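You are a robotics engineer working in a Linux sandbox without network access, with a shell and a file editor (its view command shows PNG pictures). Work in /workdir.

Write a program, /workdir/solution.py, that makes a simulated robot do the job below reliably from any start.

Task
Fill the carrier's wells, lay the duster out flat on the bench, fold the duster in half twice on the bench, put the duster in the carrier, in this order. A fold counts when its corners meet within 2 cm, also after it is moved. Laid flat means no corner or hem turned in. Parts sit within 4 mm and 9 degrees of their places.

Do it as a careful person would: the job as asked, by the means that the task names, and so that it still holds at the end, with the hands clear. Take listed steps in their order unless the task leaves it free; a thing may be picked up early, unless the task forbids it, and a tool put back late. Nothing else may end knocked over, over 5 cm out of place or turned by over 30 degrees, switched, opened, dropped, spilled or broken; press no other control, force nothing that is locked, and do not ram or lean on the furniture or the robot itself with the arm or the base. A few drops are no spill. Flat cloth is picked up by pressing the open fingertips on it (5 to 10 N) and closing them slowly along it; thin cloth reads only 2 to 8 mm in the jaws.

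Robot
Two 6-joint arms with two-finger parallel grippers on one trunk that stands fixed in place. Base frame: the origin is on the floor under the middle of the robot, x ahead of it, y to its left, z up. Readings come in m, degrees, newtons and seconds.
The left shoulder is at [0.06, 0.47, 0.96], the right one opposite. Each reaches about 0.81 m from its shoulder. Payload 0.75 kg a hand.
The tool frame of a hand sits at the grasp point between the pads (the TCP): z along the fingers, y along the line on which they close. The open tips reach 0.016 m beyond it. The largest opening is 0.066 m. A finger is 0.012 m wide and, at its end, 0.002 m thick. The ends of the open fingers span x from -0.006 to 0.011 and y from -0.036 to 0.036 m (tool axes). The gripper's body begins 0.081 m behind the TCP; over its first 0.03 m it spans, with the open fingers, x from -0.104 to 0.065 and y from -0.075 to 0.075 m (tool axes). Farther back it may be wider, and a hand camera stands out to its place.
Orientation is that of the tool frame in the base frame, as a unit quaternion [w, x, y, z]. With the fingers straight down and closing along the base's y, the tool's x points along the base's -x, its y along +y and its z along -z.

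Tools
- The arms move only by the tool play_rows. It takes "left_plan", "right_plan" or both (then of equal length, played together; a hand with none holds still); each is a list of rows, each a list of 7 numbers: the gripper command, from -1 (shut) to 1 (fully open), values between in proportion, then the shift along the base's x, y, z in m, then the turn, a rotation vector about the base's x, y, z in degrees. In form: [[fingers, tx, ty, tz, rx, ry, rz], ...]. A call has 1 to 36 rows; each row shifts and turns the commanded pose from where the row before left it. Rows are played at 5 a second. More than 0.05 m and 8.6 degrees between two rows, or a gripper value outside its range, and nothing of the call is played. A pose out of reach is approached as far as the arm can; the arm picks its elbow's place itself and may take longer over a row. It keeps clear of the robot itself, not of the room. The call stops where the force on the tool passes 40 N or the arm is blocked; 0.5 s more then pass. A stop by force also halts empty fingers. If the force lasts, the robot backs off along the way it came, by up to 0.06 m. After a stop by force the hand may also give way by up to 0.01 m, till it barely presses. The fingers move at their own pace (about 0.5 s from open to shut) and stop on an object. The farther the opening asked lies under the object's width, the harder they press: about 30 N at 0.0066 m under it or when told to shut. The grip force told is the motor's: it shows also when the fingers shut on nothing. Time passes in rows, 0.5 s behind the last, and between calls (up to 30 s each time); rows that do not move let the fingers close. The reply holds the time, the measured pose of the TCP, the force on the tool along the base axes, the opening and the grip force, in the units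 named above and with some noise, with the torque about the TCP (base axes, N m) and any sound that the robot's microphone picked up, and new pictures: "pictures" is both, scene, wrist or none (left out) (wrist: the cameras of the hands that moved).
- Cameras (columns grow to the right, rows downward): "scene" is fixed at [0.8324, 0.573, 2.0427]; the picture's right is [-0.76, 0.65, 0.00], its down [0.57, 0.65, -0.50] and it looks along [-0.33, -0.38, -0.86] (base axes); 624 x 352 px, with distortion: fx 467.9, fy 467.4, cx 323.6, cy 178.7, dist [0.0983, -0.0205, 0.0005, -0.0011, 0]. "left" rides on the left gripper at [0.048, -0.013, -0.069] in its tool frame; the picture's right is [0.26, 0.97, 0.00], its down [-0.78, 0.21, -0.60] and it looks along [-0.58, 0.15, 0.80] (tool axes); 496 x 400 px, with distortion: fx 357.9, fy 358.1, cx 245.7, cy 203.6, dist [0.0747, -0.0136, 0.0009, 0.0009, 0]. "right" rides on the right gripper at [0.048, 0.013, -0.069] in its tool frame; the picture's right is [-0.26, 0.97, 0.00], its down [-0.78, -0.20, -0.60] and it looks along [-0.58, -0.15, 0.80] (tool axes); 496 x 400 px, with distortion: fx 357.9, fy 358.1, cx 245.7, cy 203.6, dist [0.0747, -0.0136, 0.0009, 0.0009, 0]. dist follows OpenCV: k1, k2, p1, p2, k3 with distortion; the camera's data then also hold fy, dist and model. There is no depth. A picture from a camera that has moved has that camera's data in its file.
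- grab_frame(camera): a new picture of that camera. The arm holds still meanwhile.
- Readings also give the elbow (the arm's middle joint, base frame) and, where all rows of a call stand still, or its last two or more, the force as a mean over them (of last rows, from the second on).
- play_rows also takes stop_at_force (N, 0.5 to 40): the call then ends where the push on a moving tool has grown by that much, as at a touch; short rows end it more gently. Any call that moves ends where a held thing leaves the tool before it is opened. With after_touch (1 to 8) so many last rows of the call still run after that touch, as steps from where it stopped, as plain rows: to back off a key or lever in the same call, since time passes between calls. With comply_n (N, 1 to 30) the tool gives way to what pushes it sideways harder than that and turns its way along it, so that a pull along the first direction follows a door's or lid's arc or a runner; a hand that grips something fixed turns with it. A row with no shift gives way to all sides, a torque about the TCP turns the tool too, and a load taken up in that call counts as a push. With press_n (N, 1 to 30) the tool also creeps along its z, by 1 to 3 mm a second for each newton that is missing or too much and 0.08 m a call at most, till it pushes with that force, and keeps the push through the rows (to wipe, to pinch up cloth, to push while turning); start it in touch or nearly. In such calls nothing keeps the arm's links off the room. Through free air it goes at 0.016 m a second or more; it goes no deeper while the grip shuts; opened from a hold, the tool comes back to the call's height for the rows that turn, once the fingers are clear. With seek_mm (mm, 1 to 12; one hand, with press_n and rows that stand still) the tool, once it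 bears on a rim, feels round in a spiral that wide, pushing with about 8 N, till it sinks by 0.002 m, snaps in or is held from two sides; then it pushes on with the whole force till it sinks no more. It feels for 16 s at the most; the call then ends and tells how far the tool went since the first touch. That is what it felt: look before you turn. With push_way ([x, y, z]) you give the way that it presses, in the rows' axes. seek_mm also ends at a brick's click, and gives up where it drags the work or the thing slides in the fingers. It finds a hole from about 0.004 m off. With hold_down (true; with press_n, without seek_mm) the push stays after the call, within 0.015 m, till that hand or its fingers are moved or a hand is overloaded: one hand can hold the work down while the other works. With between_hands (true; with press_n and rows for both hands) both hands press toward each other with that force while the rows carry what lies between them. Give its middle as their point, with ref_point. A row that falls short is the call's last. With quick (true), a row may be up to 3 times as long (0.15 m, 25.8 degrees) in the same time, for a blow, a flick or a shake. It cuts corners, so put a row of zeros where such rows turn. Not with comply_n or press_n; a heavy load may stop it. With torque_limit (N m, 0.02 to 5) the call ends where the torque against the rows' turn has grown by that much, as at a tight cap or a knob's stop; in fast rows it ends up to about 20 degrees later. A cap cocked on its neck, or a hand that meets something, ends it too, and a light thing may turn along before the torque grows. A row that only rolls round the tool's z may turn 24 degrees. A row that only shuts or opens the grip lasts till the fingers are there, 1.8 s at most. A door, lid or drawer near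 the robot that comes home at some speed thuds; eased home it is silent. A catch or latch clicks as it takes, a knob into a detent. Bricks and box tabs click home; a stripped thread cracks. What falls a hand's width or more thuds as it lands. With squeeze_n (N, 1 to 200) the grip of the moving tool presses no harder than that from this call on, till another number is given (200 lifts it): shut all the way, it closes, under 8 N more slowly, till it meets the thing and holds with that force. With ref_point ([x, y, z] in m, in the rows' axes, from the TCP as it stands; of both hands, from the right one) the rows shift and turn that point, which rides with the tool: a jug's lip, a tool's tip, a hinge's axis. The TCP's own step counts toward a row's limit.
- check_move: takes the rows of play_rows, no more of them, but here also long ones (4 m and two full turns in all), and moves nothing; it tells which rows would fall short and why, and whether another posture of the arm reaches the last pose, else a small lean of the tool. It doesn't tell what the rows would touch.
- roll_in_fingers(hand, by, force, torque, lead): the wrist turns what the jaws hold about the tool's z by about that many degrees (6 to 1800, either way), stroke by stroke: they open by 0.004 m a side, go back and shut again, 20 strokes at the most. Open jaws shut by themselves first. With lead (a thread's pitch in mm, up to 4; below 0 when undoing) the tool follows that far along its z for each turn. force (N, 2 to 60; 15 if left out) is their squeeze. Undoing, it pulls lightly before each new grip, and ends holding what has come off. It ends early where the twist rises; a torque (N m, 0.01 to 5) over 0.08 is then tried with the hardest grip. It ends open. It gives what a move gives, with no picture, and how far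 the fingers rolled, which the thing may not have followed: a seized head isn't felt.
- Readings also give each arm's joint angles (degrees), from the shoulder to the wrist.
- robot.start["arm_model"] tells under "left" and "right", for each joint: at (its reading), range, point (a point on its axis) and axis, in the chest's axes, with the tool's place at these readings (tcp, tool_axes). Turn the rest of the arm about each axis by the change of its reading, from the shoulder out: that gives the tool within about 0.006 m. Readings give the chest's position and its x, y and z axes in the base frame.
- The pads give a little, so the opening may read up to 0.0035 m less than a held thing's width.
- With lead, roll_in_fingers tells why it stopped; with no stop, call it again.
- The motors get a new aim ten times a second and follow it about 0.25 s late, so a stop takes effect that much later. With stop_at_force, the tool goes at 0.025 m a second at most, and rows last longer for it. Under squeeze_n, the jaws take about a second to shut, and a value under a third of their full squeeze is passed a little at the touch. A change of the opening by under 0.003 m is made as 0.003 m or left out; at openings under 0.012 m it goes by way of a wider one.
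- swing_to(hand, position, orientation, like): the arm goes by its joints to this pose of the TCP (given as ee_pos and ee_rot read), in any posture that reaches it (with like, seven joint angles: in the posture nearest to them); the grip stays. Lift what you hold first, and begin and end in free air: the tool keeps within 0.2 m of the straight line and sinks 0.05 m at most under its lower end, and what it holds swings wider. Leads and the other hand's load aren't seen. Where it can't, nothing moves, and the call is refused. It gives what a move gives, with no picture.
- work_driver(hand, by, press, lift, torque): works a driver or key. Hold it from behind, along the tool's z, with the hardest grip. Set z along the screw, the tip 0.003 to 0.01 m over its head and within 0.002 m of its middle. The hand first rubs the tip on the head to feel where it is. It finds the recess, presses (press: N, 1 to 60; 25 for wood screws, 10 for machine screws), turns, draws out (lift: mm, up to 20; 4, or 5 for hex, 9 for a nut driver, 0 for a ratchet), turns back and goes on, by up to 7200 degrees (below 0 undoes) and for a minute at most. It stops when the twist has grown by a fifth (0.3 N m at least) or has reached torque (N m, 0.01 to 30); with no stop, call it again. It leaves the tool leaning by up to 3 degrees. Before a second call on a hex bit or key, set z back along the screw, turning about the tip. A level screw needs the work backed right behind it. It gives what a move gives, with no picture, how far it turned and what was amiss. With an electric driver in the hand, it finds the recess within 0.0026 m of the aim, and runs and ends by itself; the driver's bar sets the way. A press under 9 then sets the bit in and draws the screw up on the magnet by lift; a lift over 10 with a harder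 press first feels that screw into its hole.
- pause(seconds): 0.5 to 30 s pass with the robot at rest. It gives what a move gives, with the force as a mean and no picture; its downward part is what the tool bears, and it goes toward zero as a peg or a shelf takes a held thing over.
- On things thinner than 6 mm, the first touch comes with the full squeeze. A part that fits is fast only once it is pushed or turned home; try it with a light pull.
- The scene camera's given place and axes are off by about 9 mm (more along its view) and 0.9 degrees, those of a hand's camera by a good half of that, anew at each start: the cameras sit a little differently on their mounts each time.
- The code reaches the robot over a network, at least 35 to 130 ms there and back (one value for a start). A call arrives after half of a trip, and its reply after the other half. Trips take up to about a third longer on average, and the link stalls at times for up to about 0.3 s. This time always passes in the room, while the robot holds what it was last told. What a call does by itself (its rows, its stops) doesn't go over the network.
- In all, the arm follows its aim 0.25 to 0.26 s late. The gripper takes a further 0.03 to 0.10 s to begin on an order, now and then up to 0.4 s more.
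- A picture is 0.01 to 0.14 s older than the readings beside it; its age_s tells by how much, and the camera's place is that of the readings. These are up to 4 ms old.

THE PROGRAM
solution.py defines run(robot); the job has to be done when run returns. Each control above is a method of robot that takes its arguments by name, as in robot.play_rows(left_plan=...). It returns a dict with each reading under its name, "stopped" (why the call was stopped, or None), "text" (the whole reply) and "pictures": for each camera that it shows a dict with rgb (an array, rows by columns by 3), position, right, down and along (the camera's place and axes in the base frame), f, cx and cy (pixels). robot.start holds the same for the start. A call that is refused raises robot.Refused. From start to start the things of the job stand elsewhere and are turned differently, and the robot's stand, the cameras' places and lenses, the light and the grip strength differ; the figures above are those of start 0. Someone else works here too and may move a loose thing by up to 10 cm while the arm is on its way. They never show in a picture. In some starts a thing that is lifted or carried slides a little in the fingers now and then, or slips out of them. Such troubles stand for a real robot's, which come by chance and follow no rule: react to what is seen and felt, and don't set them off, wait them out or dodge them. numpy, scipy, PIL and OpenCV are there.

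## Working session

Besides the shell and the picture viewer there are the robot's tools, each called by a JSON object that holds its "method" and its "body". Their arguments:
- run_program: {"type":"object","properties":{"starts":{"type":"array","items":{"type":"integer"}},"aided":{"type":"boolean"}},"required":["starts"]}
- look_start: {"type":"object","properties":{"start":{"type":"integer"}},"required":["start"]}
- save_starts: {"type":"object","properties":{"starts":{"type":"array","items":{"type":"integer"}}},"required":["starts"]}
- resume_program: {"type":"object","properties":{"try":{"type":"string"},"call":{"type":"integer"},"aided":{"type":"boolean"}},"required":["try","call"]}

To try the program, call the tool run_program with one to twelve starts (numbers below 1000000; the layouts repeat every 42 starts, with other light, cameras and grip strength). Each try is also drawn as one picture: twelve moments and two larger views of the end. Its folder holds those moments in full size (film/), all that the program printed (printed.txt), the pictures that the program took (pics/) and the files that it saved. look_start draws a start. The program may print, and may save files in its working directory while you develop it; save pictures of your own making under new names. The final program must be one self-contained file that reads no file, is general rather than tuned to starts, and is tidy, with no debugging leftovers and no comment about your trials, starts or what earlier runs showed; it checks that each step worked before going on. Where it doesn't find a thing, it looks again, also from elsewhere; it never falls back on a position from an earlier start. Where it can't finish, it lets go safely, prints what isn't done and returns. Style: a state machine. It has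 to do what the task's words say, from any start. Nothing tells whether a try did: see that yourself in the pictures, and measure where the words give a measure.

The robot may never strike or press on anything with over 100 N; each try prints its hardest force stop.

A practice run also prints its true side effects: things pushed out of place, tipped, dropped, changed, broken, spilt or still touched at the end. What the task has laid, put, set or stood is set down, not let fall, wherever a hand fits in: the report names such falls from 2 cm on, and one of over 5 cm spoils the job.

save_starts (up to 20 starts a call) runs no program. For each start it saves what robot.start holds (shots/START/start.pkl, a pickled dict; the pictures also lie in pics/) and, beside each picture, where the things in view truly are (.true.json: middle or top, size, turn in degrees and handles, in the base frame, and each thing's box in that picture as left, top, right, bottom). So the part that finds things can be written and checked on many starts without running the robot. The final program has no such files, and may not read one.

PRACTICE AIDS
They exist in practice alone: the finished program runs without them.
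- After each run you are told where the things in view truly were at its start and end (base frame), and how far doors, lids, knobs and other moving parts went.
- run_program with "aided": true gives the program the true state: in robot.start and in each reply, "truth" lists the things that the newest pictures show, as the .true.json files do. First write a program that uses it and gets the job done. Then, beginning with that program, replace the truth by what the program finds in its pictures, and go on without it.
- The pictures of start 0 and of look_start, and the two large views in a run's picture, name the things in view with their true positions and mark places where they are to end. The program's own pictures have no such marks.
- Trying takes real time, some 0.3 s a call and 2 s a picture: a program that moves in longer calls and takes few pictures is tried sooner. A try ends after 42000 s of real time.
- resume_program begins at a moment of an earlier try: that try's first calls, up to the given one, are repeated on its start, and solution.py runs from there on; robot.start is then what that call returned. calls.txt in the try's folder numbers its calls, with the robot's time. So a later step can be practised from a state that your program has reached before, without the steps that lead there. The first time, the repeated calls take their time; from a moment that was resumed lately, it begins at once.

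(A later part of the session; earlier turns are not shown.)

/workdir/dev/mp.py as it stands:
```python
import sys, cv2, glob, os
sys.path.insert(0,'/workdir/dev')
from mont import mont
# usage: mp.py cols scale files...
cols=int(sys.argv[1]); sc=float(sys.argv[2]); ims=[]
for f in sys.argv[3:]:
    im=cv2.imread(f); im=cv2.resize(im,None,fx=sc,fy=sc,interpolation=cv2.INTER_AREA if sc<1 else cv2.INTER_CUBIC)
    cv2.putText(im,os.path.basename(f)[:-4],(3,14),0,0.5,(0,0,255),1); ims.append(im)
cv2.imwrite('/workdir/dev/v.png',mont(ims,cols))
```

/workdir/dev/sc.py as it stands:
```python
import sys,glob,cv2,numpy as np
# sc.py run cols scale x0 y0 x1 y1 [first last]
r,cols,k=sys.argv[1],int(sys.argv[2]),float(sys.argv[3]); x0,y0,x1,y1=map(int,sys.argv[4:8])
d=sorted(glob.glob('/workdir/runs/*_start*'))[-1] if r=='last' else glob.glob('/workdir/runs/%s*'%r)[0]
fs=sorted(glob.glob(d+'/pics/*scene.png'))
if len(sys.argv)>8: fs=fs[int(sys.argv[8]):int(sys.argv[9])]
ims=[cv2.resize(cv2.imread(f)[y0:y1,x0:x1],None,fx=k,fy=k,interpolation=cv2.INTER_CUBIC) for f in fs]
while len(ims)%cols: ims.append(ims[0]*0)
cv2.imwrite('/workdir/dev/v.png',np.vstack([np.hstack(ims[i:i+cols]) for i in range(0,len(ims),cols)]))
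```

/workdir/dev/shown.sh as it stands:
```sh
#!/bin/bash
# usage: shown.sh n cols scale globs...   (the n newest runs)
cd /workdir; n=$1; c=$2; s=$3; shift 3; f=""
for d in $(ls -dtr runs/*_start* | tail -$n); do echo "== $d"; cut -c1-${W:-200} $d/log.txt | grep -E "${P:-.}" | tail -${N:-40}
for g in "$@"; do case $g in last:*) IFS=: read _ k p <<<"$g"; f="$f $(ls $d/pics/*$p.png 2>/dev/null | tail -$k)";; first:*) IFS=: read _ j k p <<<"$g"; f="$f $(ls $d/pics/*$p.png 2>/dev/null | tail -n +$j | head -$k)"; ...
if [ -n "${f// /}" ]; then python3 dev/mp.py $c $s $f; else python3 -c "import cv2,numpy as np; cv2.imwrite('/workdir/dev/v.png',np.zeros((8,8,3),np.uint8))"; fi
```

{"method": "resume_program", "body": {"try": "108_start13", "call": 528, "aided": true}}

```text
start 13: the program ran to its end; ended at 873 s after 18 calls; force stops 0; side effects: none; picture: runs/110_start13/film.png
truly, at the start (base frame, m): screen spray middle [0.601, -0.429, 0.796], turned -87.0 degrees; contact cleaner middle [0.593, -0.299, 0.791], turned -87.0 degrees; dusting brush middle [0.585, -0.174, 0.784], turned -87.0 degrees; heat paste middle [0.605, -0.494, 0.767], turned -87.0 degrees; solder dispenser middle [0.597, -0.364, 0.775], turned -87.0 degrees; fuse pack middle [0.589, -0.234, 0.77], turned -87.0 degrees; duster middle [0.482, 0.097, 0.761], its own corners [[0.456, 0.102, 0.741], [0.404, 0.032, 0.761], [0.609, 0.074, 0.741], [0.515, 0.204, 0.742]], 24% lying open; bench top [0.582, -0.272, 0.74], turned -88.0 degrees; carrier top [0.395, -0.292, 0.744], turned -88.0 degrees; house-call carrier middle [0.397, -0.357, 0.757], turned -88.0 degrees; long steel tray middle [0.595, -0.334, 0.746], turned -87.0 degrees
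truly, at the end (base frame, m): screen spray middle [0.473, -0.434, 0.796], turned -135.0 degrees; contact cleaner middle [0.475, -0.498, 0.791], turned -103.0 degrees; dusting brush middle [0.404, -0.436, 0.784], turned -144.0 degrees; heat paste middle [0.407, -0.499, 0.767], turned 175.0 degrees; solder dispenser middle [0.335, -0.44, 0.775], turned -95.0 degrees; fuse pack middle [0.336, -0.502, 0.77], turned -88.0 degrees; duster middle [0.398, -0.289, 0.748], its own corners [[0.315, -0.215, 0.747], [0.314, -0.216, 0.751], [0.311, -0.23, 0.758], [0.314, -0.209, 0.745]], 26% lying open; bench top [0.582, -0.272, 0.74], turned -88.0 degrees; carrier top [0.396, -0.292, 0.744], turned -88.0 degrees; house-call carrier middle [0.398, -0.357, 0.757], turned -88.0 degrees; long steel tray middle [0.595, -0.334, 0.746], turned -86.0 degrees; blue plug middle [0.29, 0.505, 0.746], turned -88.0 degrees; white plug middle [0.285, 0.56, 0.746], turned -88.0 degrees; yellow plug middle [0.292, 0.615, 0.746], turned -88.0 degrees; white lead middle [0.419, 0.562, 0.743]; blue lead middle [0.421, 0.507, 0.743]
```

{"method": "resume_program", "body": {"try": "108_start13", "call": 528, "aided": true}}

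```text
start 13: the program ran to its end; ended at 873 s after 18 calls; force stops 0; side effects: none; picture: runs/111_start13/film.png
truly, at the start (base frame, m): screen spray middle [0.601, -0.429, 0.796], turned -87.0 degrees; contact cleaner middle [0.593, -0.299, 0.791], turned -87.0 degrees; dusting brush middle [0.585, -0.174, 0.784], turned -87.0 degrees; heat paste middle [0.605, -0.494, 0.767], turned -87.0 degrees; solder dispenser middle [0.597, -0.364, 0.775], turned -87.0 degrees; fuse pack middle [0.589, -0.234, 0.77], turned -87.0 degrees; duster middle [0.482, 0.097, 0.761], its own corners [[0.456, 0.102, 0.741], [0.404, 0.032, 0.761], [0.609, 0.074, 0.741], [0.515, 0.204, 0.742]], 24% lying open; bench top [0.582, -0.272, 0.74], turned -88.0 degrees; carrier top [0.395, -0.292, 0.744], turned -88.0 degrees; house-call carrier middle [0.397, -0.357, 0.757], turned -88.0 degrees; long steel tray middle [0.595, -0.334, 0.746], turned -87.0 degrees
truly, at the end (base frame, m): screen spray middle [0.473, -0.434, 0.796], turned -135.0 degrees; contact cleaner middle [0.475, -0.498, 0.791], turned -103.0 degrees; dusting brush middle [0.404, -0.436, 0.784], turned -144.0 degrees; heat paste middle [0.407, -0.499, 0.767], turned 175.0 degrees; solder dispenser middle [0.335, -0.44, 0.775], turned -95.0 degrees; fuse pack middle [0.336, -0.502, 0.77], turned -88.0 degrees; duster middle [0.398, -0.283, 0.75], its own corners [[0.319, -0.207, 0.747], [0.318, -0.207, 0.751], [0.313, -0.222, 0.756], [0.319, -0.201, 0.745]], 25% lying open; bench top [0.582, -0.272, 0.74], turned -88.0 degrees; carrier top [0.396, -0.292, 0.744], turned -88.0 degrees; house-call carrier middle [0.398, -0.357, 0.757], turned -88.0 degrees; long steel tray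 middle [0.595, -0.334, 0.746], turned -86.0 degrees; blue plug middle [0.29, 0.505, 0.746], turned -88.0 degrees; white plug middle [0.285, 0.56, 0.746], turned -88.0 degrees; yellow plug middle [0.292, 0.615, 0.746], turned -88.0 degrees; white lead middle [0.419, 0.562, 0.743]; blue lead middle [0.421, 0.507, 0.743]
```

```bash
cd /workdir && P='^[0-9]+ +([^c ]|c[^a])' W=185 N=60 dev/shown.sh 2 4 0.7;  python3 dev/sc.py last 4 1.7 200 110 420 270 1 9
```

```text
== runs/110_start13
530 leg w 4.6 [363.  91.  50.] [276. 219.   1.] rel [3 0 1] [ 1 -1  8] [ -1 -14  14]
532 leg w 4.6 [404. -95.  70.] [302.   8.   1.] rel [3 1 1] [2 0 7] [  0 -13  13]
534 leg w 4.6 [ 406. -200.   63.] [307. -83.   1.] rel [4 0 1] [ 2 -1  7] [ -1 -16  12]
536 leg w 4.2 [ 406. -261.   45.] [ 309. -139.    1.] rel [ 1 -6  7] [-1 -3 14] [ -4 -10  30]
538 leg w 3.8 [ 411. -311.   36.] [ 310. -185.   12.] rel [ 1 -5  0] [ 0 -6  4] [ -3 -21   7]
540 leg w 3.8 [ 410. -344.   31.] [ 314. -213.    5.] rel [ 1 -6  2] [ 0 -7  6] [ -3 -21  12]
542 leg w 3.8 [ 410. -349.   19.] [ 315. -214.    5.] rel [ 1 -7  2] [ 0 -8  5] [ -4 -21  12]
544 open w 29.8 [ 409. -350.   17.] [ 314. -209.    5.] rel [ 1 -6  2] [ 0 -7  6] [ -3 -21  13]
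546 off w 29.8 [ 409. -353.  148.] [ 314. -209.    5.] rel [ 1 -6  2] [ 0 -7  6] [ -3 -21  13]
== runs/111_start13
530 leg w 4.6 [363.  92.  49.] [276. 220.   1.] rel [3 0 1] [ 1 -1  8] [ -1 -14  14]
532 leg w 4.6 [402. -96.  71.] [301.   9.   1.] rel [4 1 1] [2 0 7] [  0 -13  12]
534 leg w 4.6 [ 408. -183.   62.] [306. -73.   1.] rel [3 1 1] [2 0 8] [  0 -14  13]
536 leg w 4.2 [ 405. -218.   36.] [315. -92.   1.] rel [ 2 -1  2] [ 1 -1  4] [ -4 -16  10]
538 leg w 4.2 [ 410. -271.   22.] [ 311. -152.   13.] rel [ 0  1 17] [ 0 -1 22] [ -4 -15  33]
540 leg w 3.8 [ 408. -309.   18.] [ 320. -185.   31.] rel [ 0 -2 -2] [1 0 3] [ -7 -12  -7]
542 leg w 3.7 [ 410. -339.   20.] [ 320. -202.    5.] rel [-1 -6  2] [-1 -6  5] [ -6 -22  11]
544 open w 29.8 [ 411. -340.   20.] [ 319. -201.    5.] rel [ 0 -6  2] [-1 -6  6] [ -6 -21  11]
546 off w 29.8 [ 407. -353.  145.] [ 319. -201.    5.] rel [ 0 -6  2] [-1 -6  6] [ -6 -21  11]
```

View /workdir/dev/v.png

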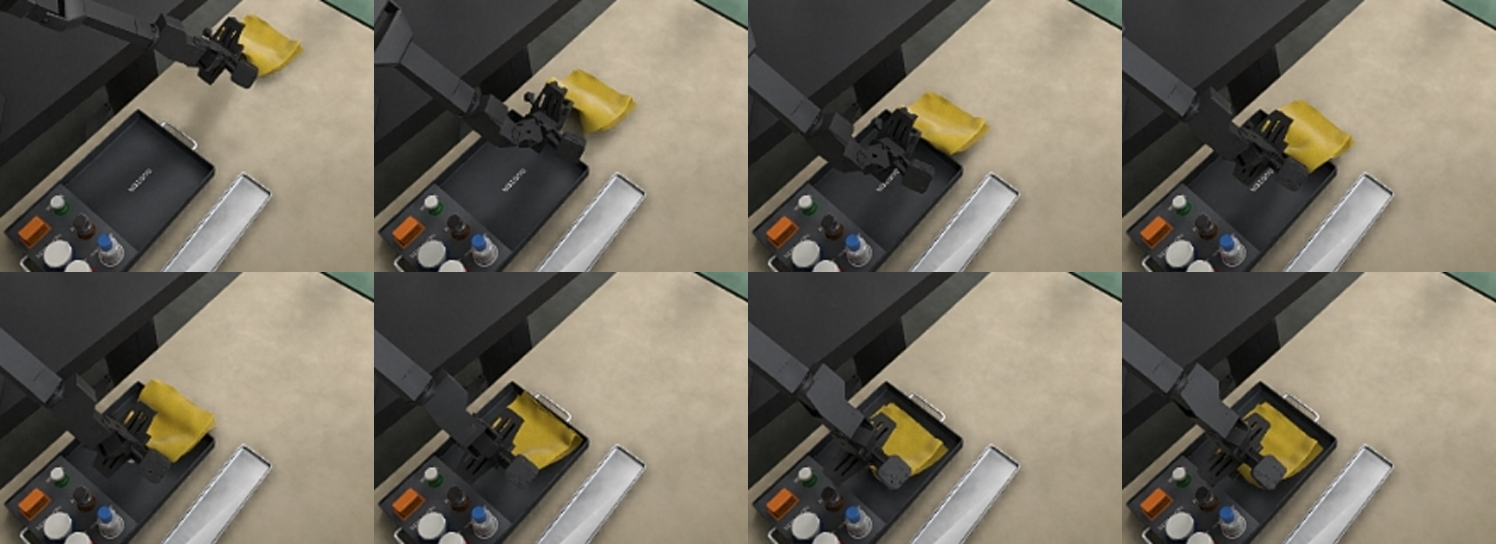

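```bash
cd /workdir/dev && wc -l *.py | tail -30 && cat e_cloth.py
```

```text
    33 t3.py
    14 t30.py
    17 t31.py
    19 t32.py
    30 t33.py
    13 t34.py
    11 t35.py
    28 t36.py
    12 t37.py
    16 t38.py
    49 t4.py
    21 t40.py
    13 t41.py
    30 t5.py
    32 t6.py
    24 t7.py
    53 t8.py
    41 t9.py
    20 tab.py
    11 vw.py
    66 x_cloth.py
    76 x_cloth_old.py
    92 x_fold.py
    36 x_modes.py
    29 x_pack.py
    11 x_parts.py
    24 x_pinch.py
    16 x_strip.py
     5 x_swing.py
  3732 total
from c_parts import *


# ---------------------------------------------------------------- seeing the duster

SIDE = 0.335        # of the square duster


def yellowness(view):
    """Above zero where the picture shows the duster's colour."""
    red, green, blue = np.moveaxis(blur(view.rgb, 0.7), -1, 0)
    hue = np.minimum(green - 0.62 * red, 1.08 * red - green) / (green + 12)
    strength = (green - blue) / (green + 20)
    pale = view.clear & (strength < 0.27) & (hue > 0) & (green > 90)
    bench = np.percentile(strength[pale], 70) if pale.sum() > 500 else 0.17
    return np.minimum(strength - bench - 0.13, 2 * hue)


def straight(points):
    """The line on the bench (a x + b y + c = 0) that fits these points."""
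    dx, dy, x, y = cv2.fitLine(np.float32(points[:, :2] * 1000), cv2.DIST_HUBER, 3, 1e-2, 1e-3).ravel()
    return np.array([-dy, dx, (dy * x - dx * y) / 1000])


def crossing(first, second):
    x, y, w = np.cross(first, second)
    return np.array([x / (w or 1e-9), y / (w or 1e-9), BENCH])


Tip = collections.namedtuple("Tip", "point inward angle index")


class Outline:
    """The duster from straight above, pieced together from views."""

    def __init__(self, middle, half, step=0.002, height=BENCH + 0.003):
        self.grid, self.height = Grid(middle[:2] - half, middle[:2] + half, step), height
        self.colour = np.full(self.grid.shape, -0.2, np.float32)
        self.creases = np.zeros(self.grid.shape, np.float32)
        self.known = np.zeros(self.grid.shape, bool)
        self.mask = self.known.copy()
        self.field = np.full(self.grid.shape, -1.0)
        self.rim = np.zeros((0, 3))

    def add(self, view):
        colour, seen = self.grid.unwarp(view, yellowness(view), self.height)
        shade = self.grid.unwarp(view, np.log(blur(view.rgb[..., 0], 1.5) + 10), self.height)[0]
        fresh = seen & ~self.known
        self.colour[fresh], self.known = colour[fresh], self.known | seen
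        self.creases[fresh] = np.hypot(*np.gradient(shade, self.grid.step))[fresh]
        patches, count = ndimage.label(ndimage.binary_opening(self.colour > 0))
        if count:
            disc = cv2.getStructuringElement(cv2.MORPH_ELLIPSE, (int(0.018 / self.grid.step) | 1,) * 2)
            largest = np.uint8(patches == np.bincount(patches.ravel())[1:].argmax() + 1)
            self.mask = ndimage.binary_fill_holes(cv2.morphologyEx(largest, cv2.MORPH_CLOSE, disc))
            self.field = ndimage.distance_transform_edt(self.mask) - ndimage.distance_transform_edt(~self.mask)
            contour = max(cv2.findContours(np.uint8(self.mask), cv2.RETR_EXTERNAL, cv2.CHAIN_APPROX_NONE)[0], key=len)
            self.rim = np.c_[self.grid.place(contour[:, 0, ::-1]), np.full(len(contour), BENCH)]
        return self

    @property
    def area(self):
        return self.mask.sum() * self.grid.step ** 2

    @property
    def middle(self):
        return at_height(self.grid.place(np.argwhere(self.mask).mean(0)), BENCH)

    def read(self, raster, points):
        return sample(raster, self.grid.cells(np.atleast_2d(points))[..., ::-1])

    def depth(self, points):
        """How far inside the outline these points lie."""
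        return self.read(self.field, points) * self.grid.step

    def unseen(self):
        """The middle of the longest stretch where the duster runs out of the views, or None."""
        edges, count = ndimage.label(self.mask & ndimage.binary_dilation(~self.known, iterations=2), np.ones((3, 3)))
        if not count:
            return None
        cells = np.argwhere(edges == np.bincount(edges.ravel())[1:].argmax() + 1)
        return at_height(self.grid.place(cells.mean(0)), BENCH)

    def tips(self, reach=0.03):
        """The corners of the outline."""
        if len(self.rim) * self.grid.step < 4 * reach:
            return []
        along = np.r_[0, np.cumsum(length(np.diff(self.rim, axis=0, append=self.rim[:1])))]

        def at(distances):
            return np.stack([np.interp(distances, along[:-1], c, period=along[-1]) for c in self.rim.T], -1)
        back, ahead = unit(at(along[:-1] - reach) - self.rim), unit(at(along[:-1] + reach) - self.rim)
        angles = np.degrees(np.arccos(np.clip((back * ahead).sum(1), -1, 1)))
        inward = unit(back + ahead)
        window = int(1.5 * reach / self.grid.step) | 1
        hidden = self.read(np.float32(ndimage.binary_dilation(~self.known, iterations=2, border_value=1)), self.rim)
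        hidden = ndimage.maximum_filter1d(hidden, window, mode="wrap") > 0
        angles[hidden | (self.depth(self.rim + inward * reach / 3) < 0)] = 180
        angles += np.linspace(0, 1e-3, len(angles))     # breaks ties
        sharpest = ndimage.minimum_filter1d(angles, window, mode="wrap")
        return [Tip(self.rim[i], inward[i], angles[i], i) for i in np.flatnonzero((angles == sharpest) & (angles < 135))]

    def sharpened(self, tip):
        """The tip where its two flanks meet, if they are straight enough for that."""
        offsets = np.arange(0.007, 0.04, self.grid.step) / self.grid.step
        flanks = [self.rim[(tip.index + side * offsets.astype(int)) % len(self.rim)] for side in (1, -1)]
        point = crossing(*map(straight, flanks))
        if not length(point - tip.point) < 0.006:
            return tip
        back, ahead = (unit(flank.mean(0) - point) for flank in flanks)
        return Tip(point, unit(back + ahead), np.degrees(np.arccos(back @ ahead)), tip.index)

    def roughness(self, tip):
        """How creased the cloth looks behind a tip."""
        points = np.array([tip.point + distance * way(bearing(tip.inward) + angle)
                           for distance in np.arange(0.012, 0.06, 0.003) for angle in range(-40, 41, 5)])
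        points = points[self.depth(points) > 0.007]
        return self.read(self.creases, points).mean() if len(points) else np.inf

    def bulge(self, first, second):
        """How far the outline between two tips strays from the straight line."""
        rim = np.roll(self.rim, -first.index, 0) - first.point
        offsets, split = abs(rim @ np.cross(UP, unit(second.point - first.point))), second.index - first.index
        return min(offsets[:split].max(), offsets[split:].max())

    def edge(self, point, inward, span=0.04):
        """Where a line through the point enters the duster, or None."""
        line = point + np.arange(-span, span, 0.0005)[:, None] * inward
        inside = np.flatnonzero(self.depth(line) > 0)
        if not len(inside) or inside[0] < 6 or not self.read(np.float32(self.known), line[inside[0] - 6]) > 0.99:
            return None
        return line[inside[0]]

    def corners(self):
        """Where the four sides, taken as straight, meet: near right, far right, far left, near left."""
        corners = np.c_[cv2.boxPoints(cv2.minAreaRect(np.float32(self.rim[:, :2]))), np.full(4, BENCH)]
        corners = corners[np.argsort([bearing(corner - corners.mean(0)) for corner in corners])]
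        corners = np.roll(corners, -np.argmax(unit(np.roll(corners, -1, 0) - corners)[:, 0]), 0)
        lines = []
        for first, second in zip(corners, np.roll(corners, -1, 0)):
            inward = np.cross(UP, unit(second - first))
            fan = np.linspace(first, second, 30)[4:-4, None] + np.arange(-0.005, 0.1, 0.0005)[:, None] * inward
            lines.append(straight(fan[np.arange(len(fan)), (self.depth(fan) > 0).argmax(1)]))
        return np.array([crossing(lines[i - 1], lines[i]) for i in range(4)])

    def folds(self):
        """0, 1 or 2 where this is the outline of the duster flat, or neatly folded so often; else None."""
        if self.area < SIDE ** 2 / 5:
            return None
        corners = self.corners()
        sides = length(corners - np.roll(corners, -1, 0))
        strays = self.depth(np.linspace(corners, np.roll(corners, -1, 0), 40)[2:-2])
        print('   SHAPE area %.4f sides' % self.area, (sides * 1e3).round(), 'corners', (self.depth(corners) * 1e3).round(), 'strays', (strays.min(0) * 1e3).round(), (strays.max(0) * 1e3).round(), 'at', corners[0, :2])  # DEV
        if self.depth(corners).min() < -0.012 or abs(strays).max() > 0.011:
            return None
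        for folds, shares, most in ((0, (1, 1), 0.012), (1, (0.5, 1), 0.009), (2, (0.5, 0.5), 0.009)):
            excess = sides - SIDE * np.tile(shares, 2)
            if excess.min() > -0.014 and excess.max() < most:
                return folds
        return None


def overhead(arm, point, distance, yaw=0.0):
    """A pose that shows a point from as steeply above as the arm can reach."""
    toward, best = arm.toward(point), None
    for spot, lean in itertools.product((-0.15, -0.3), range(-25, 45, 5)):
        tool = arm.aiming(hand(toward + yaw, lean, toward), point, distance, (0.0, spot))
        steepness = unit(apply(tool, arm.mount[:3, 3]) - point)[2] + 0.1 * spot
        if (best is None or steepness > best[0]) and tool[2, 3] > BENCH + 0.09 and arm.stretch(tool) < 0.95 \
                and arm.reaches(tool):
            best = steepness, tool
    return viewpoint(arm, point, distance) if best is None else best[1]


def survey(rig, arm, expected):
    """Look until the whole outline of the duster has been seen. Returns None if it is not there."""
    outline, aim = Outline(expected, 0.55), expected
    for sway in (0, 0, 0, 15, -15, 0):
        rig.move({arm: [clear_of_bench(arm), overhead(arm, aim, 0.46, sway)]}, speed=0.3, grips={arm: 1})
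        outline.add(rig.look(arm))
        if outline.area < 0.002:
            return None
        edge = outline.unseen()
        if edge is None:
            break
        aim = edge + 0.04 * unit(edge - outline.middle)
    return outline


def close_look(rig, arm, point):
    """The outline round a point, from just above it."""
    rig.move({arm: [clear_of_bench(arm), overhead(arm, point, 0.24)]}, speed=0.25, grips={arm: 1})
    return Outline(point, 0.09, 0.001).add(rig.look(arm))


def find_duster(rig, carrier, expected):
    """The duster's outline: looked for where it is expected, then from the scene camera, then along the bench."""
    park(rig, rig.right)
    outline = None if expected is None else survey(rig, rig.left, expected)
    if outline is None:
        park(rig, rig.left)
        rough = Outline(carrier[:3, 3], 0.9, 0.004).add(rig.look_scene())
        spots = [rough.middle] if rough.area > 0.005 else []
        for spot in spots + list(apply(carrier, [(0.05, 0.4, 0), (0.05, 0.1, 0), (0.3, 0.4, 0), (0.05, 0.65, 0)])):
            outline = outline or survey(rig, rig.left, spot)
    if outline is None:
        raise Setback("the duster is not found")
    return outline


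# ---------------------------------------------------------------- taking hold of the duster

DOWN = [0, 0, -1]
GAPE, BITE = 0.036, 0.028       # opening for pinching a hem, and how far the inner fingertip stands inside it
MARGIN = 0.008      # between a corner's hold and the hem that it carries
HELD = 0.0008       # least opening of fingers that hold cloth

# Where a hold was taken, the bearings (from the hand's yaw) of the hem that it carries and of the way out of the
# cloth, and how much of that hem's length it takes up.
Hold = collections.namedtuple("Hold", "tool hem outward inset", defaults=(0.0, 90.0, 0.034))


def yaw_of(arm):
    """The hand's yaw, were it stood upright."""
    axis = np.cross(arm.tool[:3, 2], -UP)
    return bearing(turn(unit(axis) * np.arccos(-arm.tool[2, 2])) @ arm.tool[:3, 1]) - 90


def easiest(arm, tools, suits=lambda tool: True):
    """The first pose well within reach, else the least stretched one within reach at all, else None."""
    for tool in sorted(tools, key=lambda tool: max(arm.stretch(tool), 0.93)):
        if arm.stretch(tool) < 0.965 and suits(tool) and arm.reaches(tool):
            return tool
    return None


def has_room(tool, opening, solids):
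    """Whether a hand with its fingertips on the bench keeps clear of the robot's stand and of the solids."""
    return tool[0, 3] > 0.245 and clearance(apply(shifted(tool, UP * 0.01), hand_points(opening)), solids) > 0.002


def aloft(arm, point, yaw, *slant):
    """A pose with the fingertips at a point in the air, leaning as far as the reach needs, or None."""
    axis, most = np.cross(way(arm.toward(point)), UP), 43 + 400 * np.clip(point[2] - BENCH - 0.02, 0, 0.1)
    rotations = [turn(axis * np.radians(lean)) @ hand(yaw, *slant) for lean in (*np.arange(0, most, 2.5), -10, -20, -30)]
    return easiest(arm, [holding(rotation, point) for rotation in rotations if rotation[2, 2] < -np.cos(np.radians(most))])


def clear_of_bench(arm, height=0.12):
    raised = aloft(arm, at_height(arm.tip, BENCH + height), yaw_of(arm)) if arm.tip[2] < BENCH + height else arm.tool
    return backed(arm.tool, height) if raised is None else raised


def hand_solid(tool):
    """The gripper's body as an obstacle for the other hand."""
    return tool @ pose(position=(-0.02, 0, -0.25)), np.array([0.085, 0.075, 0.11]), 0.015


def over_hem(arm, point, inward, solids, freedom=30, tilt=3.0):
    """A pose with one fingertip on the cloth and the other on the bench beside the hem, or None."""
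    toward, tools = arm.toward(point), []
    for change, lean in itertools.product(sorted(range(-freedom, freedom + 1, 10), key=abs), (*range(0, 46, 5), -15)):
        closing = way(bearing(inward) + change)
        rotation = turn(np.cross(closing, UP) * np.radians(tilt)) @ hand(toward + wrap(bearing(closing) + 90 - toward, 180), lean)
        tools.append(holding(rotation, point + (BITE - GAPE / 2) * closing))
    return easiest(arm, tools, lambda tool: has_room(tool, GAPE, solids))


def over_corner(arm, tip, other, solids):
    """A pose for pinching a tip, its way into the cloth, and the way of the hem that runs toward another point.

    The fingers close along that hem if the arm can reach so, else across it."""
    side = np.sign(np.cross(tip.inward, other - tip.point)[2]) or 1.0
    along = way(bearing(tip.inward) + side * min(tip.angle, 100) / 2)
    across = side * np.cross(along, UP)
    tool = over_hem(arm, tip.point + MARGIN * across, along, solids, 20)
    if tool is not None:
        return tool, along, along
    return over_hem(arm, tip.point + 0.018 * along, across, solids), across, along


def press_on(rig, arm, tool, opening, force):
    """Bring the open fingertips down to a pose and press them on what lies there."""
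    if tool is None:
        raise Setback("a place on the duster is out of reach")
    rig.move({arm: [shifted(tool, UP * 0.08), shifted(tool, UP * 0.045)]}, grips={arm: order(opening)}, squeeze_n=200)
< truncated lines 318-427 >
...ot None and taking(rig.left, second, first) is not None:
            choices.append((cost + 1.0, first, second, second))
    for c in sorted(choices, key=lambda choice: choice[0])[:3]: print('   CHOICE %.1f: %d %d pull %s' % (c[0], c[1].angle, c[2].angle, c[3] and int(c[3].angle)))  # DEV
    return min(choices, key=lambda choice: choice[0], default=(np.inf, None, None, None))


def pull_corner(rig, holds, tip, other, goal, hem, solids):
    """Pull a tip low over the bench to a goal, and leave its hem pointing along a bearing."""
    arm = rig.left
    take_corner(rig, holds, arm, tip, other, solids)
    points = at_height(goal + 0.3 * (arm.tip - goal), BENCH + 0.03), at_height(goal, BENCH + 0.011)
    carry(rig, {arm: [aloft(arm, point, hem - holds[arm].hem) for point in points]})
    release(rig, holds)


def fetch(rig, holds, outline, goal, solids):
    """Take the duster by a bunch from its middle, wherever it lies, and trail it out round a goal."""
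    spots = outline.grid.points(BENCH)[::5, ::5][outline.mask[::5, ::5]]
    for spot, arm in itertools.product(spots[np.argsort(-outline.depth(spots))], rig.arms):
        tool = aloft(arm, spot, arm.toward(spot))
        if tool is not None and has_room(tool, OPENING, solids):
            break
    else:
        raise Setback("the duster is out of reach")
    park(rig, rig.other(arm))
    if not pinch(rig, arm, tool, np.zeros(3), opening=OPENING):
        raise Setback("the fingers got no hold of the duster")
    holds[arm] = Hold(arm.tool)
    carry(rig, {arm: [clear_of_bench(arm, 0.25)]})
    trail_out(rig, holds, arm, goal)


def trail_out(rig, holds, arm, goal):
    """Lay the duster that hangs from one hand down round a goal."""
    ahead = way(rig.right.toward(goal))
    points = [goal + distance * ahead + UP * height for distance, height in ((0.03, 0.34), (0.02, 0.16), (-0.08, 0.025))]
    carry(rig, {arm: [aloft(arm, point, yaw_of(arm)) for point in points]})
    release(rig, holds)


def hem_span(holds):
    """The distance of hands that hold a whole hem between them."""
    return SIDE - sum(hold.inset for hold in holds.values())


def hem_poses(rig, holds, frame, span, legs):
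    """Poses of the hands that carry a hem along the frame. A leg is (x, height) or (x, height, lean, toward)."""
    goals, apart = {}, np.clip(400 * (0.26 - span), 0, 35)      # on a short hem the hands lean away from each other
    for arm, y, side in ((rig.right, 0.0, 1), (rig.left, span, -1)):
        ahead, goals[arm] = bearing(frame[:3, 0]), []
        for x, z, lean, toward in ((*leg, apart, 90)[:4] for leg in legs):
            goals[arm].append(aloft(arm, apply(frame, (x, y + holds[rig.right].inset, z)),
                                    ahead + side * 90 - holds[arm].hem, lean, ahead + side * toward))
    return goals


def carry_hem(rig, holds, frame, span, legs, speed=0.2):
    carry(rig, hem_poses(rig, holds, frame, span, legs), speed)


def put_hem(rig, holds, frame, span):
    """Set the held hem down along the frame's y axis, drawn straight, so that its corners fall outward."""
    carry_hem(rig, holds, frame, span, [(MARGIN + 0.02, 0.04, 25, 90)], speed=0.1)
    carry_hem(rig, holds, shifted(frame, -0.006 * frame[:3, 1]), span + 0.012, [(MARGIN, 0.014, 25, 90)], speed=0.06)
    release(rig, holds)


def tauten(rig, span, most):
    """Draw the left hand away, to a hem's length or until the cloth between the hands is taut. Returns their distance."""
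    left, right = rig.left, rig.right
    away, pulls = unit(at_height(left.tip - right.tip, 0)), []
    while span < most - 0.01 and len(pulls) < 20:
        before = length(left.tip - right.tip)
        carry(rig, {left: [shifted(left.tool, away * 0.012)]}, speed=0.08)
        pulls.append((right.force - left.force) @ away / 2)
        span = length(left.tip - right.tip)
        print('   SPAN %.3f gain %.3f pull %.1f' % (span, span - before, pulls[-1]))  # DEV
        if span - before < 0.006 or pulls[-1] - pulls[0] > 2.5:
            return span - 0.008
    return most


def take_hem(rig, holds, first, second, solids):
    """The right hand takes one tip, then the left hand the other."""
    park(rig, rig.left)
    take_corner(rig, holds, rig.right, first, second.point, solids)
    take_corner(rig, holds, rig.left, second, first.point, solids + [hand_solid(rig.right.tool)])


def hang_up(rig, holds, frame):
    """Let the duster hang taut from both hands. Returns their distance."""
    span = min(length(rig.left.tip - rig.right.tip) - 0.003, hem_span(holds))
    carry(rig, {arm: [backed(arm.tool, 0.08)] for arm in holds})
    carry_hem(rig, holds, frame, span, [(0.07, 0.38)])
    return tauten(rig, span, hem_span(holds))


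def draw_over_edge(rig, holds, frame, span, carrier):
    """Lower the hanging duster before the bench and draw it over the edge, till its lower hem lies at the frame's origin."""
    before = apply(inverse(frame) @ carrier, [(-0.185, 0.25, 0), (-0.185, 0.55, 0)])[:, 0].min()
    carry_hem(rig, holds, frame, span, [(before, 0.38), (before, 0.3)])
    carry_hem(rig, holds, frame, span, [(-0.02, 0.28), (0.09, 0.23), (0.17, 0.175)], speed=0.15)
    carry_hem(rig, holds, frame, span, [(0.2, 0.16)], speed=0.06)


def lay_away(rig, holds, frame, span, solids):
    """Lower the held hem as far away as the right hand reaches, and let go."""
    ends = itertools.product(np.arange(0.32, 0.15, -0.01), np.arange(0.015, 0.05, 0.01))
    for reach, height in sorted(ends, key=lambda end: end[1] - 0.5 * end[0]):
        last = hem_poses(rig, holds, frame, span, [(reach, height)])[rig.right][0]
        if last is not None and clearance(apply(last, hand_points(GAPE)), solids) > 0.003:
            break
    print('   release at %.3f %.3f' % (reach, height))  # DEV
    carry_hem(rig, holds, frame, span, [(reach - 0.02, 0.09), (reach, height)], speed=0.15)
    release(rig, holds)


def swing_out(rig, holds, frame, span):
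    """Swing the hanging duster out, so that its far hem lands beyond the hands' reach, and draw it straight."""
    for reach in np.arange(0.31, 0.15, -0.01):
        if hem_poses(rig, holds, frame, span, [(reach + 0.005, 0.365)])[rig.right][0] is not None:
            break
    print('   reach %.3f' % reach)  # DEV
    legs = [(reach - short, height) for short, height in
            ((0.27, 0.365), (0.18, 0.365), (0.09, 0.365), (0, 0.365), (0, 0.345), (0.025, 0.245), (0.07, 0.16), (0.09, 0.14))]
    carry_hem(rig, holds, frame, span, legs[:1])
    rig.take(rig.robot.pause(seconds=2.0))
    carry_hem(rig, holds, frame, span, legs[1:], speed=None)
    carry_hem(rig, holds, frame, span, [(0.09, 0.085)], speed=0.12)
    put_hem(rig, holds, frame, span)


# ---------------------------------------------------------------- folding the duster

def lower_hem(rig, arm, expected, inward):
    """How far inward of its expected place the hem that lies on the bench is seen, from the hand above it."""
    outline, along = Outline(expected, 0.09, 0.001).add(rig.look(arm)), np.cross(UP, inward)
    points = [outline.edge(expected + offset * along, inward) for offset in np.arange(-0.04, 0.041, 0.003)]
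    points = np.array([point - expected for point in points if point is not None])
    draw(rig, outline, 'hem', [expected, *(p + expected for p in points[::3])])  # DEV
    if len(points) < 6:
        raise Setback("the duster's lower hem is not seen")
    print('   HEM', arm.side, len(points), np.polyfit(points @ along, points @ inward, 1))  # DEV
    return np.polyfit(points @ along, points @ inward, 1)[1]


def lower_corner(rig, arm, expected, ahead, across):
    """The corner that lies on the bench, seen from the hand above it, or None while the carried cloth hides it."""
    outline = Outline(expected, 0.09, 0.001).add(rig.look(arm))

    def offset(point, inward, half):
        found = [outline.edge(point + s * np.cross(UP, inward), inward, 0.05) for s in np.arange(-half, half, 0.002)]
        found = [(edge - point) @ inward for edge in found if edge is not None]
        return np.median(found) if len(found) > 2 else None

    hem = offset(expected + 0.03 * across, ahead, 0.012)
    flank = None if hem is None else offset(expected + (hem + 0.012) * ahead, across, 0.007)
    draw(rig, outline, 'hem', [expected] + ([] if flank is None else [expected + hem * ahead + flank * across])); print('   CORNER', arm.side, hem, flank)  # DEV
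    return None if flank is None else expected + hem * ahead + flank * across


def fold_square(rig, holds, frame, carrier):
    """Lay the held duster's lower half anew, and bring the held hem back onto the corners that are seen lying there."""
    span, ahead, across = hem_span(holds), frame[:3, 0], frame[:3, 1]
    carry(rig, {arm: [backed(arm.tool, 0.08)] for arm in holds})
    draw_over_edge(rig, holds, frame, span, carrier)
    for legs in ([(0.15, 0.125, 20), (0.065, 0.07, 45)], [(0.04, 0.06, 45)], [(0.015, 0.055, 45)]):
        carry_hem(rig, holds, frame, span, [(*leg, 145) for leg in legs], speed=0.1)
        right = lower_corner(rig, rig.right, apply(frame, (0, 0, 0)), ahead, across)
        left = lower_corner(rig, rig.left, apply(frame, (0, SIDE, 0)), ahead, -across)
        if right is not None and left is not None:
            put_hem(rig, holds, holding(spin(bearing(left - right) - 90), (left + right) / 2, np.array([0, SIDE / 2, 0])), span)
            return
    raise Setback("the duster's lower corners are not seen")


def left_behind(rig, arm, end, along):
    """Whether a layer still lies where the lifted end of the strip lay."""
    view = rig.look(arm)
    pixels = view.pixels([end + inset * along + offset * np.cross(UP, along)
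                          for inset in (0.008, 0.012, 0.016) for offset in np.arange(-0.03, 0.05, 0.003)])
    cloth = sample(yellowness(view), pixels[view.sees(pixels)]) > 0
    draw(rig, Outline(end, 0.09, 0.001).add(view), 'hem', [end]); print('   BEHIND', len(cloth), cloth.sum())  # DEV
    return cloth.sum() > 0.4 * len(cloth)


def fold_strip(rig, holds, corners, share, solids):
    """With the left hand, draw the strip toward the carrier and bring its right end onto its left end."""
    arm = rig.left
    right, left = (near + share * (far - near) for near, far in (corners[[0, 1]], corners[[3, 2]]))
    along = unit(left - right)
    right = close_look(rig, arm, right).edge(right, along)
    if right is None:
        raise Setback("the strip's end is no longer where it was seen")
    if not pinch(rig, arm, over_hem(arm, right, along, solids, 0), along):
        raise Setback("the fingers got no hold of the duster")
    yaw, whole = yaw_of(arm), length(left - right)
    holds[arm] = Hold(arm.tool, outward=bearing(-along) - yaw)

    def poses(end, legs):
        return [aloft(arm, end - distance * along + UP * height, yaw, -lean, bearing(along)) for distance, height, lean in legs]

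    carry(rig, {arm: poses(left, [(whole - 0.06, 0.07, 0)])}, speed=0.08)
    if left_behind(rig, arm, right, along):
        raise Setback("the fingers did not get both layers")
    pull = np.clip((left[1] + right[1]) / 2 - 0.105, 0.0, 0.2)
    carry(rig, {arm: poses(left, [(whole - 0.03, 0.06, 0), (whole + pull - 0.03, 0.06, 10)])}, speed=0.1)
    left = left - pull * along
    carry(rig, {arm: poses(left, [(whole - 0.05, 0.07, 35), (whole - 0.09, 0.08, 50), (whole - 0.17, 0.08, 45),
                                  (0.08, 0.064, 35), (0.045, 0.05, 30)])}, speed=0.1)
    holds[arm] = Hold(arm.tool, outward=bearing(along) - yaw)
    left = left - lower_hem(rig, arm, left, -along) * along
    carry(rig, {arm: poses(left, [(0.015, 0.018, 30)])}, speed=0.05)
    release(rig, holds)


def smooth_corner(rig, arm, corner, inward):
    """Stroke a corner outward, just over the cloth, and pat it down."""
    start, end = (aloft(arm, corner + inset * inward + UP * 0.008, arm.toward(corner)) for inset in (0.05, 0.012))
    if start is not None and end is not None and end[0, 3] > 0.245:
        rig.move({arm: [clear_of_bench(arm), shifted(start, UP * 0.1), shifted(start, UP * 0.03)]}, grips={arm: order(0.014)})
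        if not rig.move({arm: [start, end]}, speed=0.06):
            rig.play({arm: [None] * 6}, press_n=4, push_way=DOWN)
        rig.move({arm: backed(arm.tool, 0.05)})


# ---------------------------------------------------------------- putting the duster away

def lower_finger(rotation, opening):
    """The outside of the lower fingertip of a leaning hand, in the tool frame."""
    return TIP - np.array([0, np.sign(rotation[2, 1]) * (opening / 2 + 0.002), 0])


def take_packet(rig, holds, corners):
    """Slide the right hand's lower finger under the folded duster's crease and shut the upper one on it."""
    arm, opening = rig.right, 0.04
    inward = np.cross(UP, unit(corners[1] - corners[0]))
    crease = close_look(rig, arm, corners[:2].mean(0)).edge(corners[:2].mean(0), inward)
    if crease is None:
        raise Setback("the folded duster is no longer where it was seen")

    def at(rotation, inset, height, width=opening):
        return holding(rotation, crease + inset * inward + UP * height, lower_finger(rotation, width))

    tool = easiest(arm, [at(hand(bearing(inward) + change - 90, lean, bearing(inward) + change), 0.016, 0)
                         for change, lean in ((0, 48), (-10, 48), (-20, 48), (-20, 52))])
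    if tool is None:
        raise Setback("the folded duster is out of reach")
    rotation = tool[:3, :3]
    press_on(rig, arm, at(rotation, -0.015, 0), opening, 3)
    height = apply(arm.tool, lower_finger(rotation, opening))[2] - BENCH
    rig.move({arm: at(rotation, 0.016, height)}, speed=0.04)
    widths = np.r_[np.arange(opening - 0.007, 0.006, -0.007), 0, 0]
    rig.play({arm: [at(rotation, 0.016, height + 0.001, max(width, 0.006)) for width in widths]}, {arm: order(widths)})
    holds[arm] = Hold(arm.tool, wrap(bearing(inward) - yaw_of(arm)))
    note(rig, 'PACKET', arm)  # DEV
    rig.move({arm: shifted(arm.tool, UP * 0.02 - 0.01 * inward)}, speed=0.06)
    note(rig, 'PACKET', arm)  # DEV
    if arm.width < 0.0015:
        raise Setback("the fingers did not get all layers")


def stow_packet(rig, holds, carrier):
    """Draw the folded duster, crease first and low, over the carrier's wall and lay it in the compartment."""
    arm, behind = rig.right, bearing(carrier[:3, 1])

    def poses(legs):
        return [aloft(arm, apply(carrier, (0, COMPARTMENT[1] + y, z)), behind - hem, lean, behind) for y, z, lean in legs]

    hem = holds[arm].hem
    carry(rig, {arm: [shifted(arm.tool, UP * 0.02 - 0.03 * carrier[:3, 1])]}, speed=0.08)
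    carry(rig, {arm: poses([(0.17, 0.09, 48), (0.0, 0.09, 40)])}, speed=0.08)
    carry(rig, {arm: poses([(-0.022, 0.06, 25), (-0.047, 0.035, 12), (-0.052, 0.018, 10)])}, speed=0.06)
    rig.set_grip(arm, 0.03)
    holds.clear()
    rig.move({arm: poses([(-0.062, 0.15, 5)])}, speed=0.08)
```

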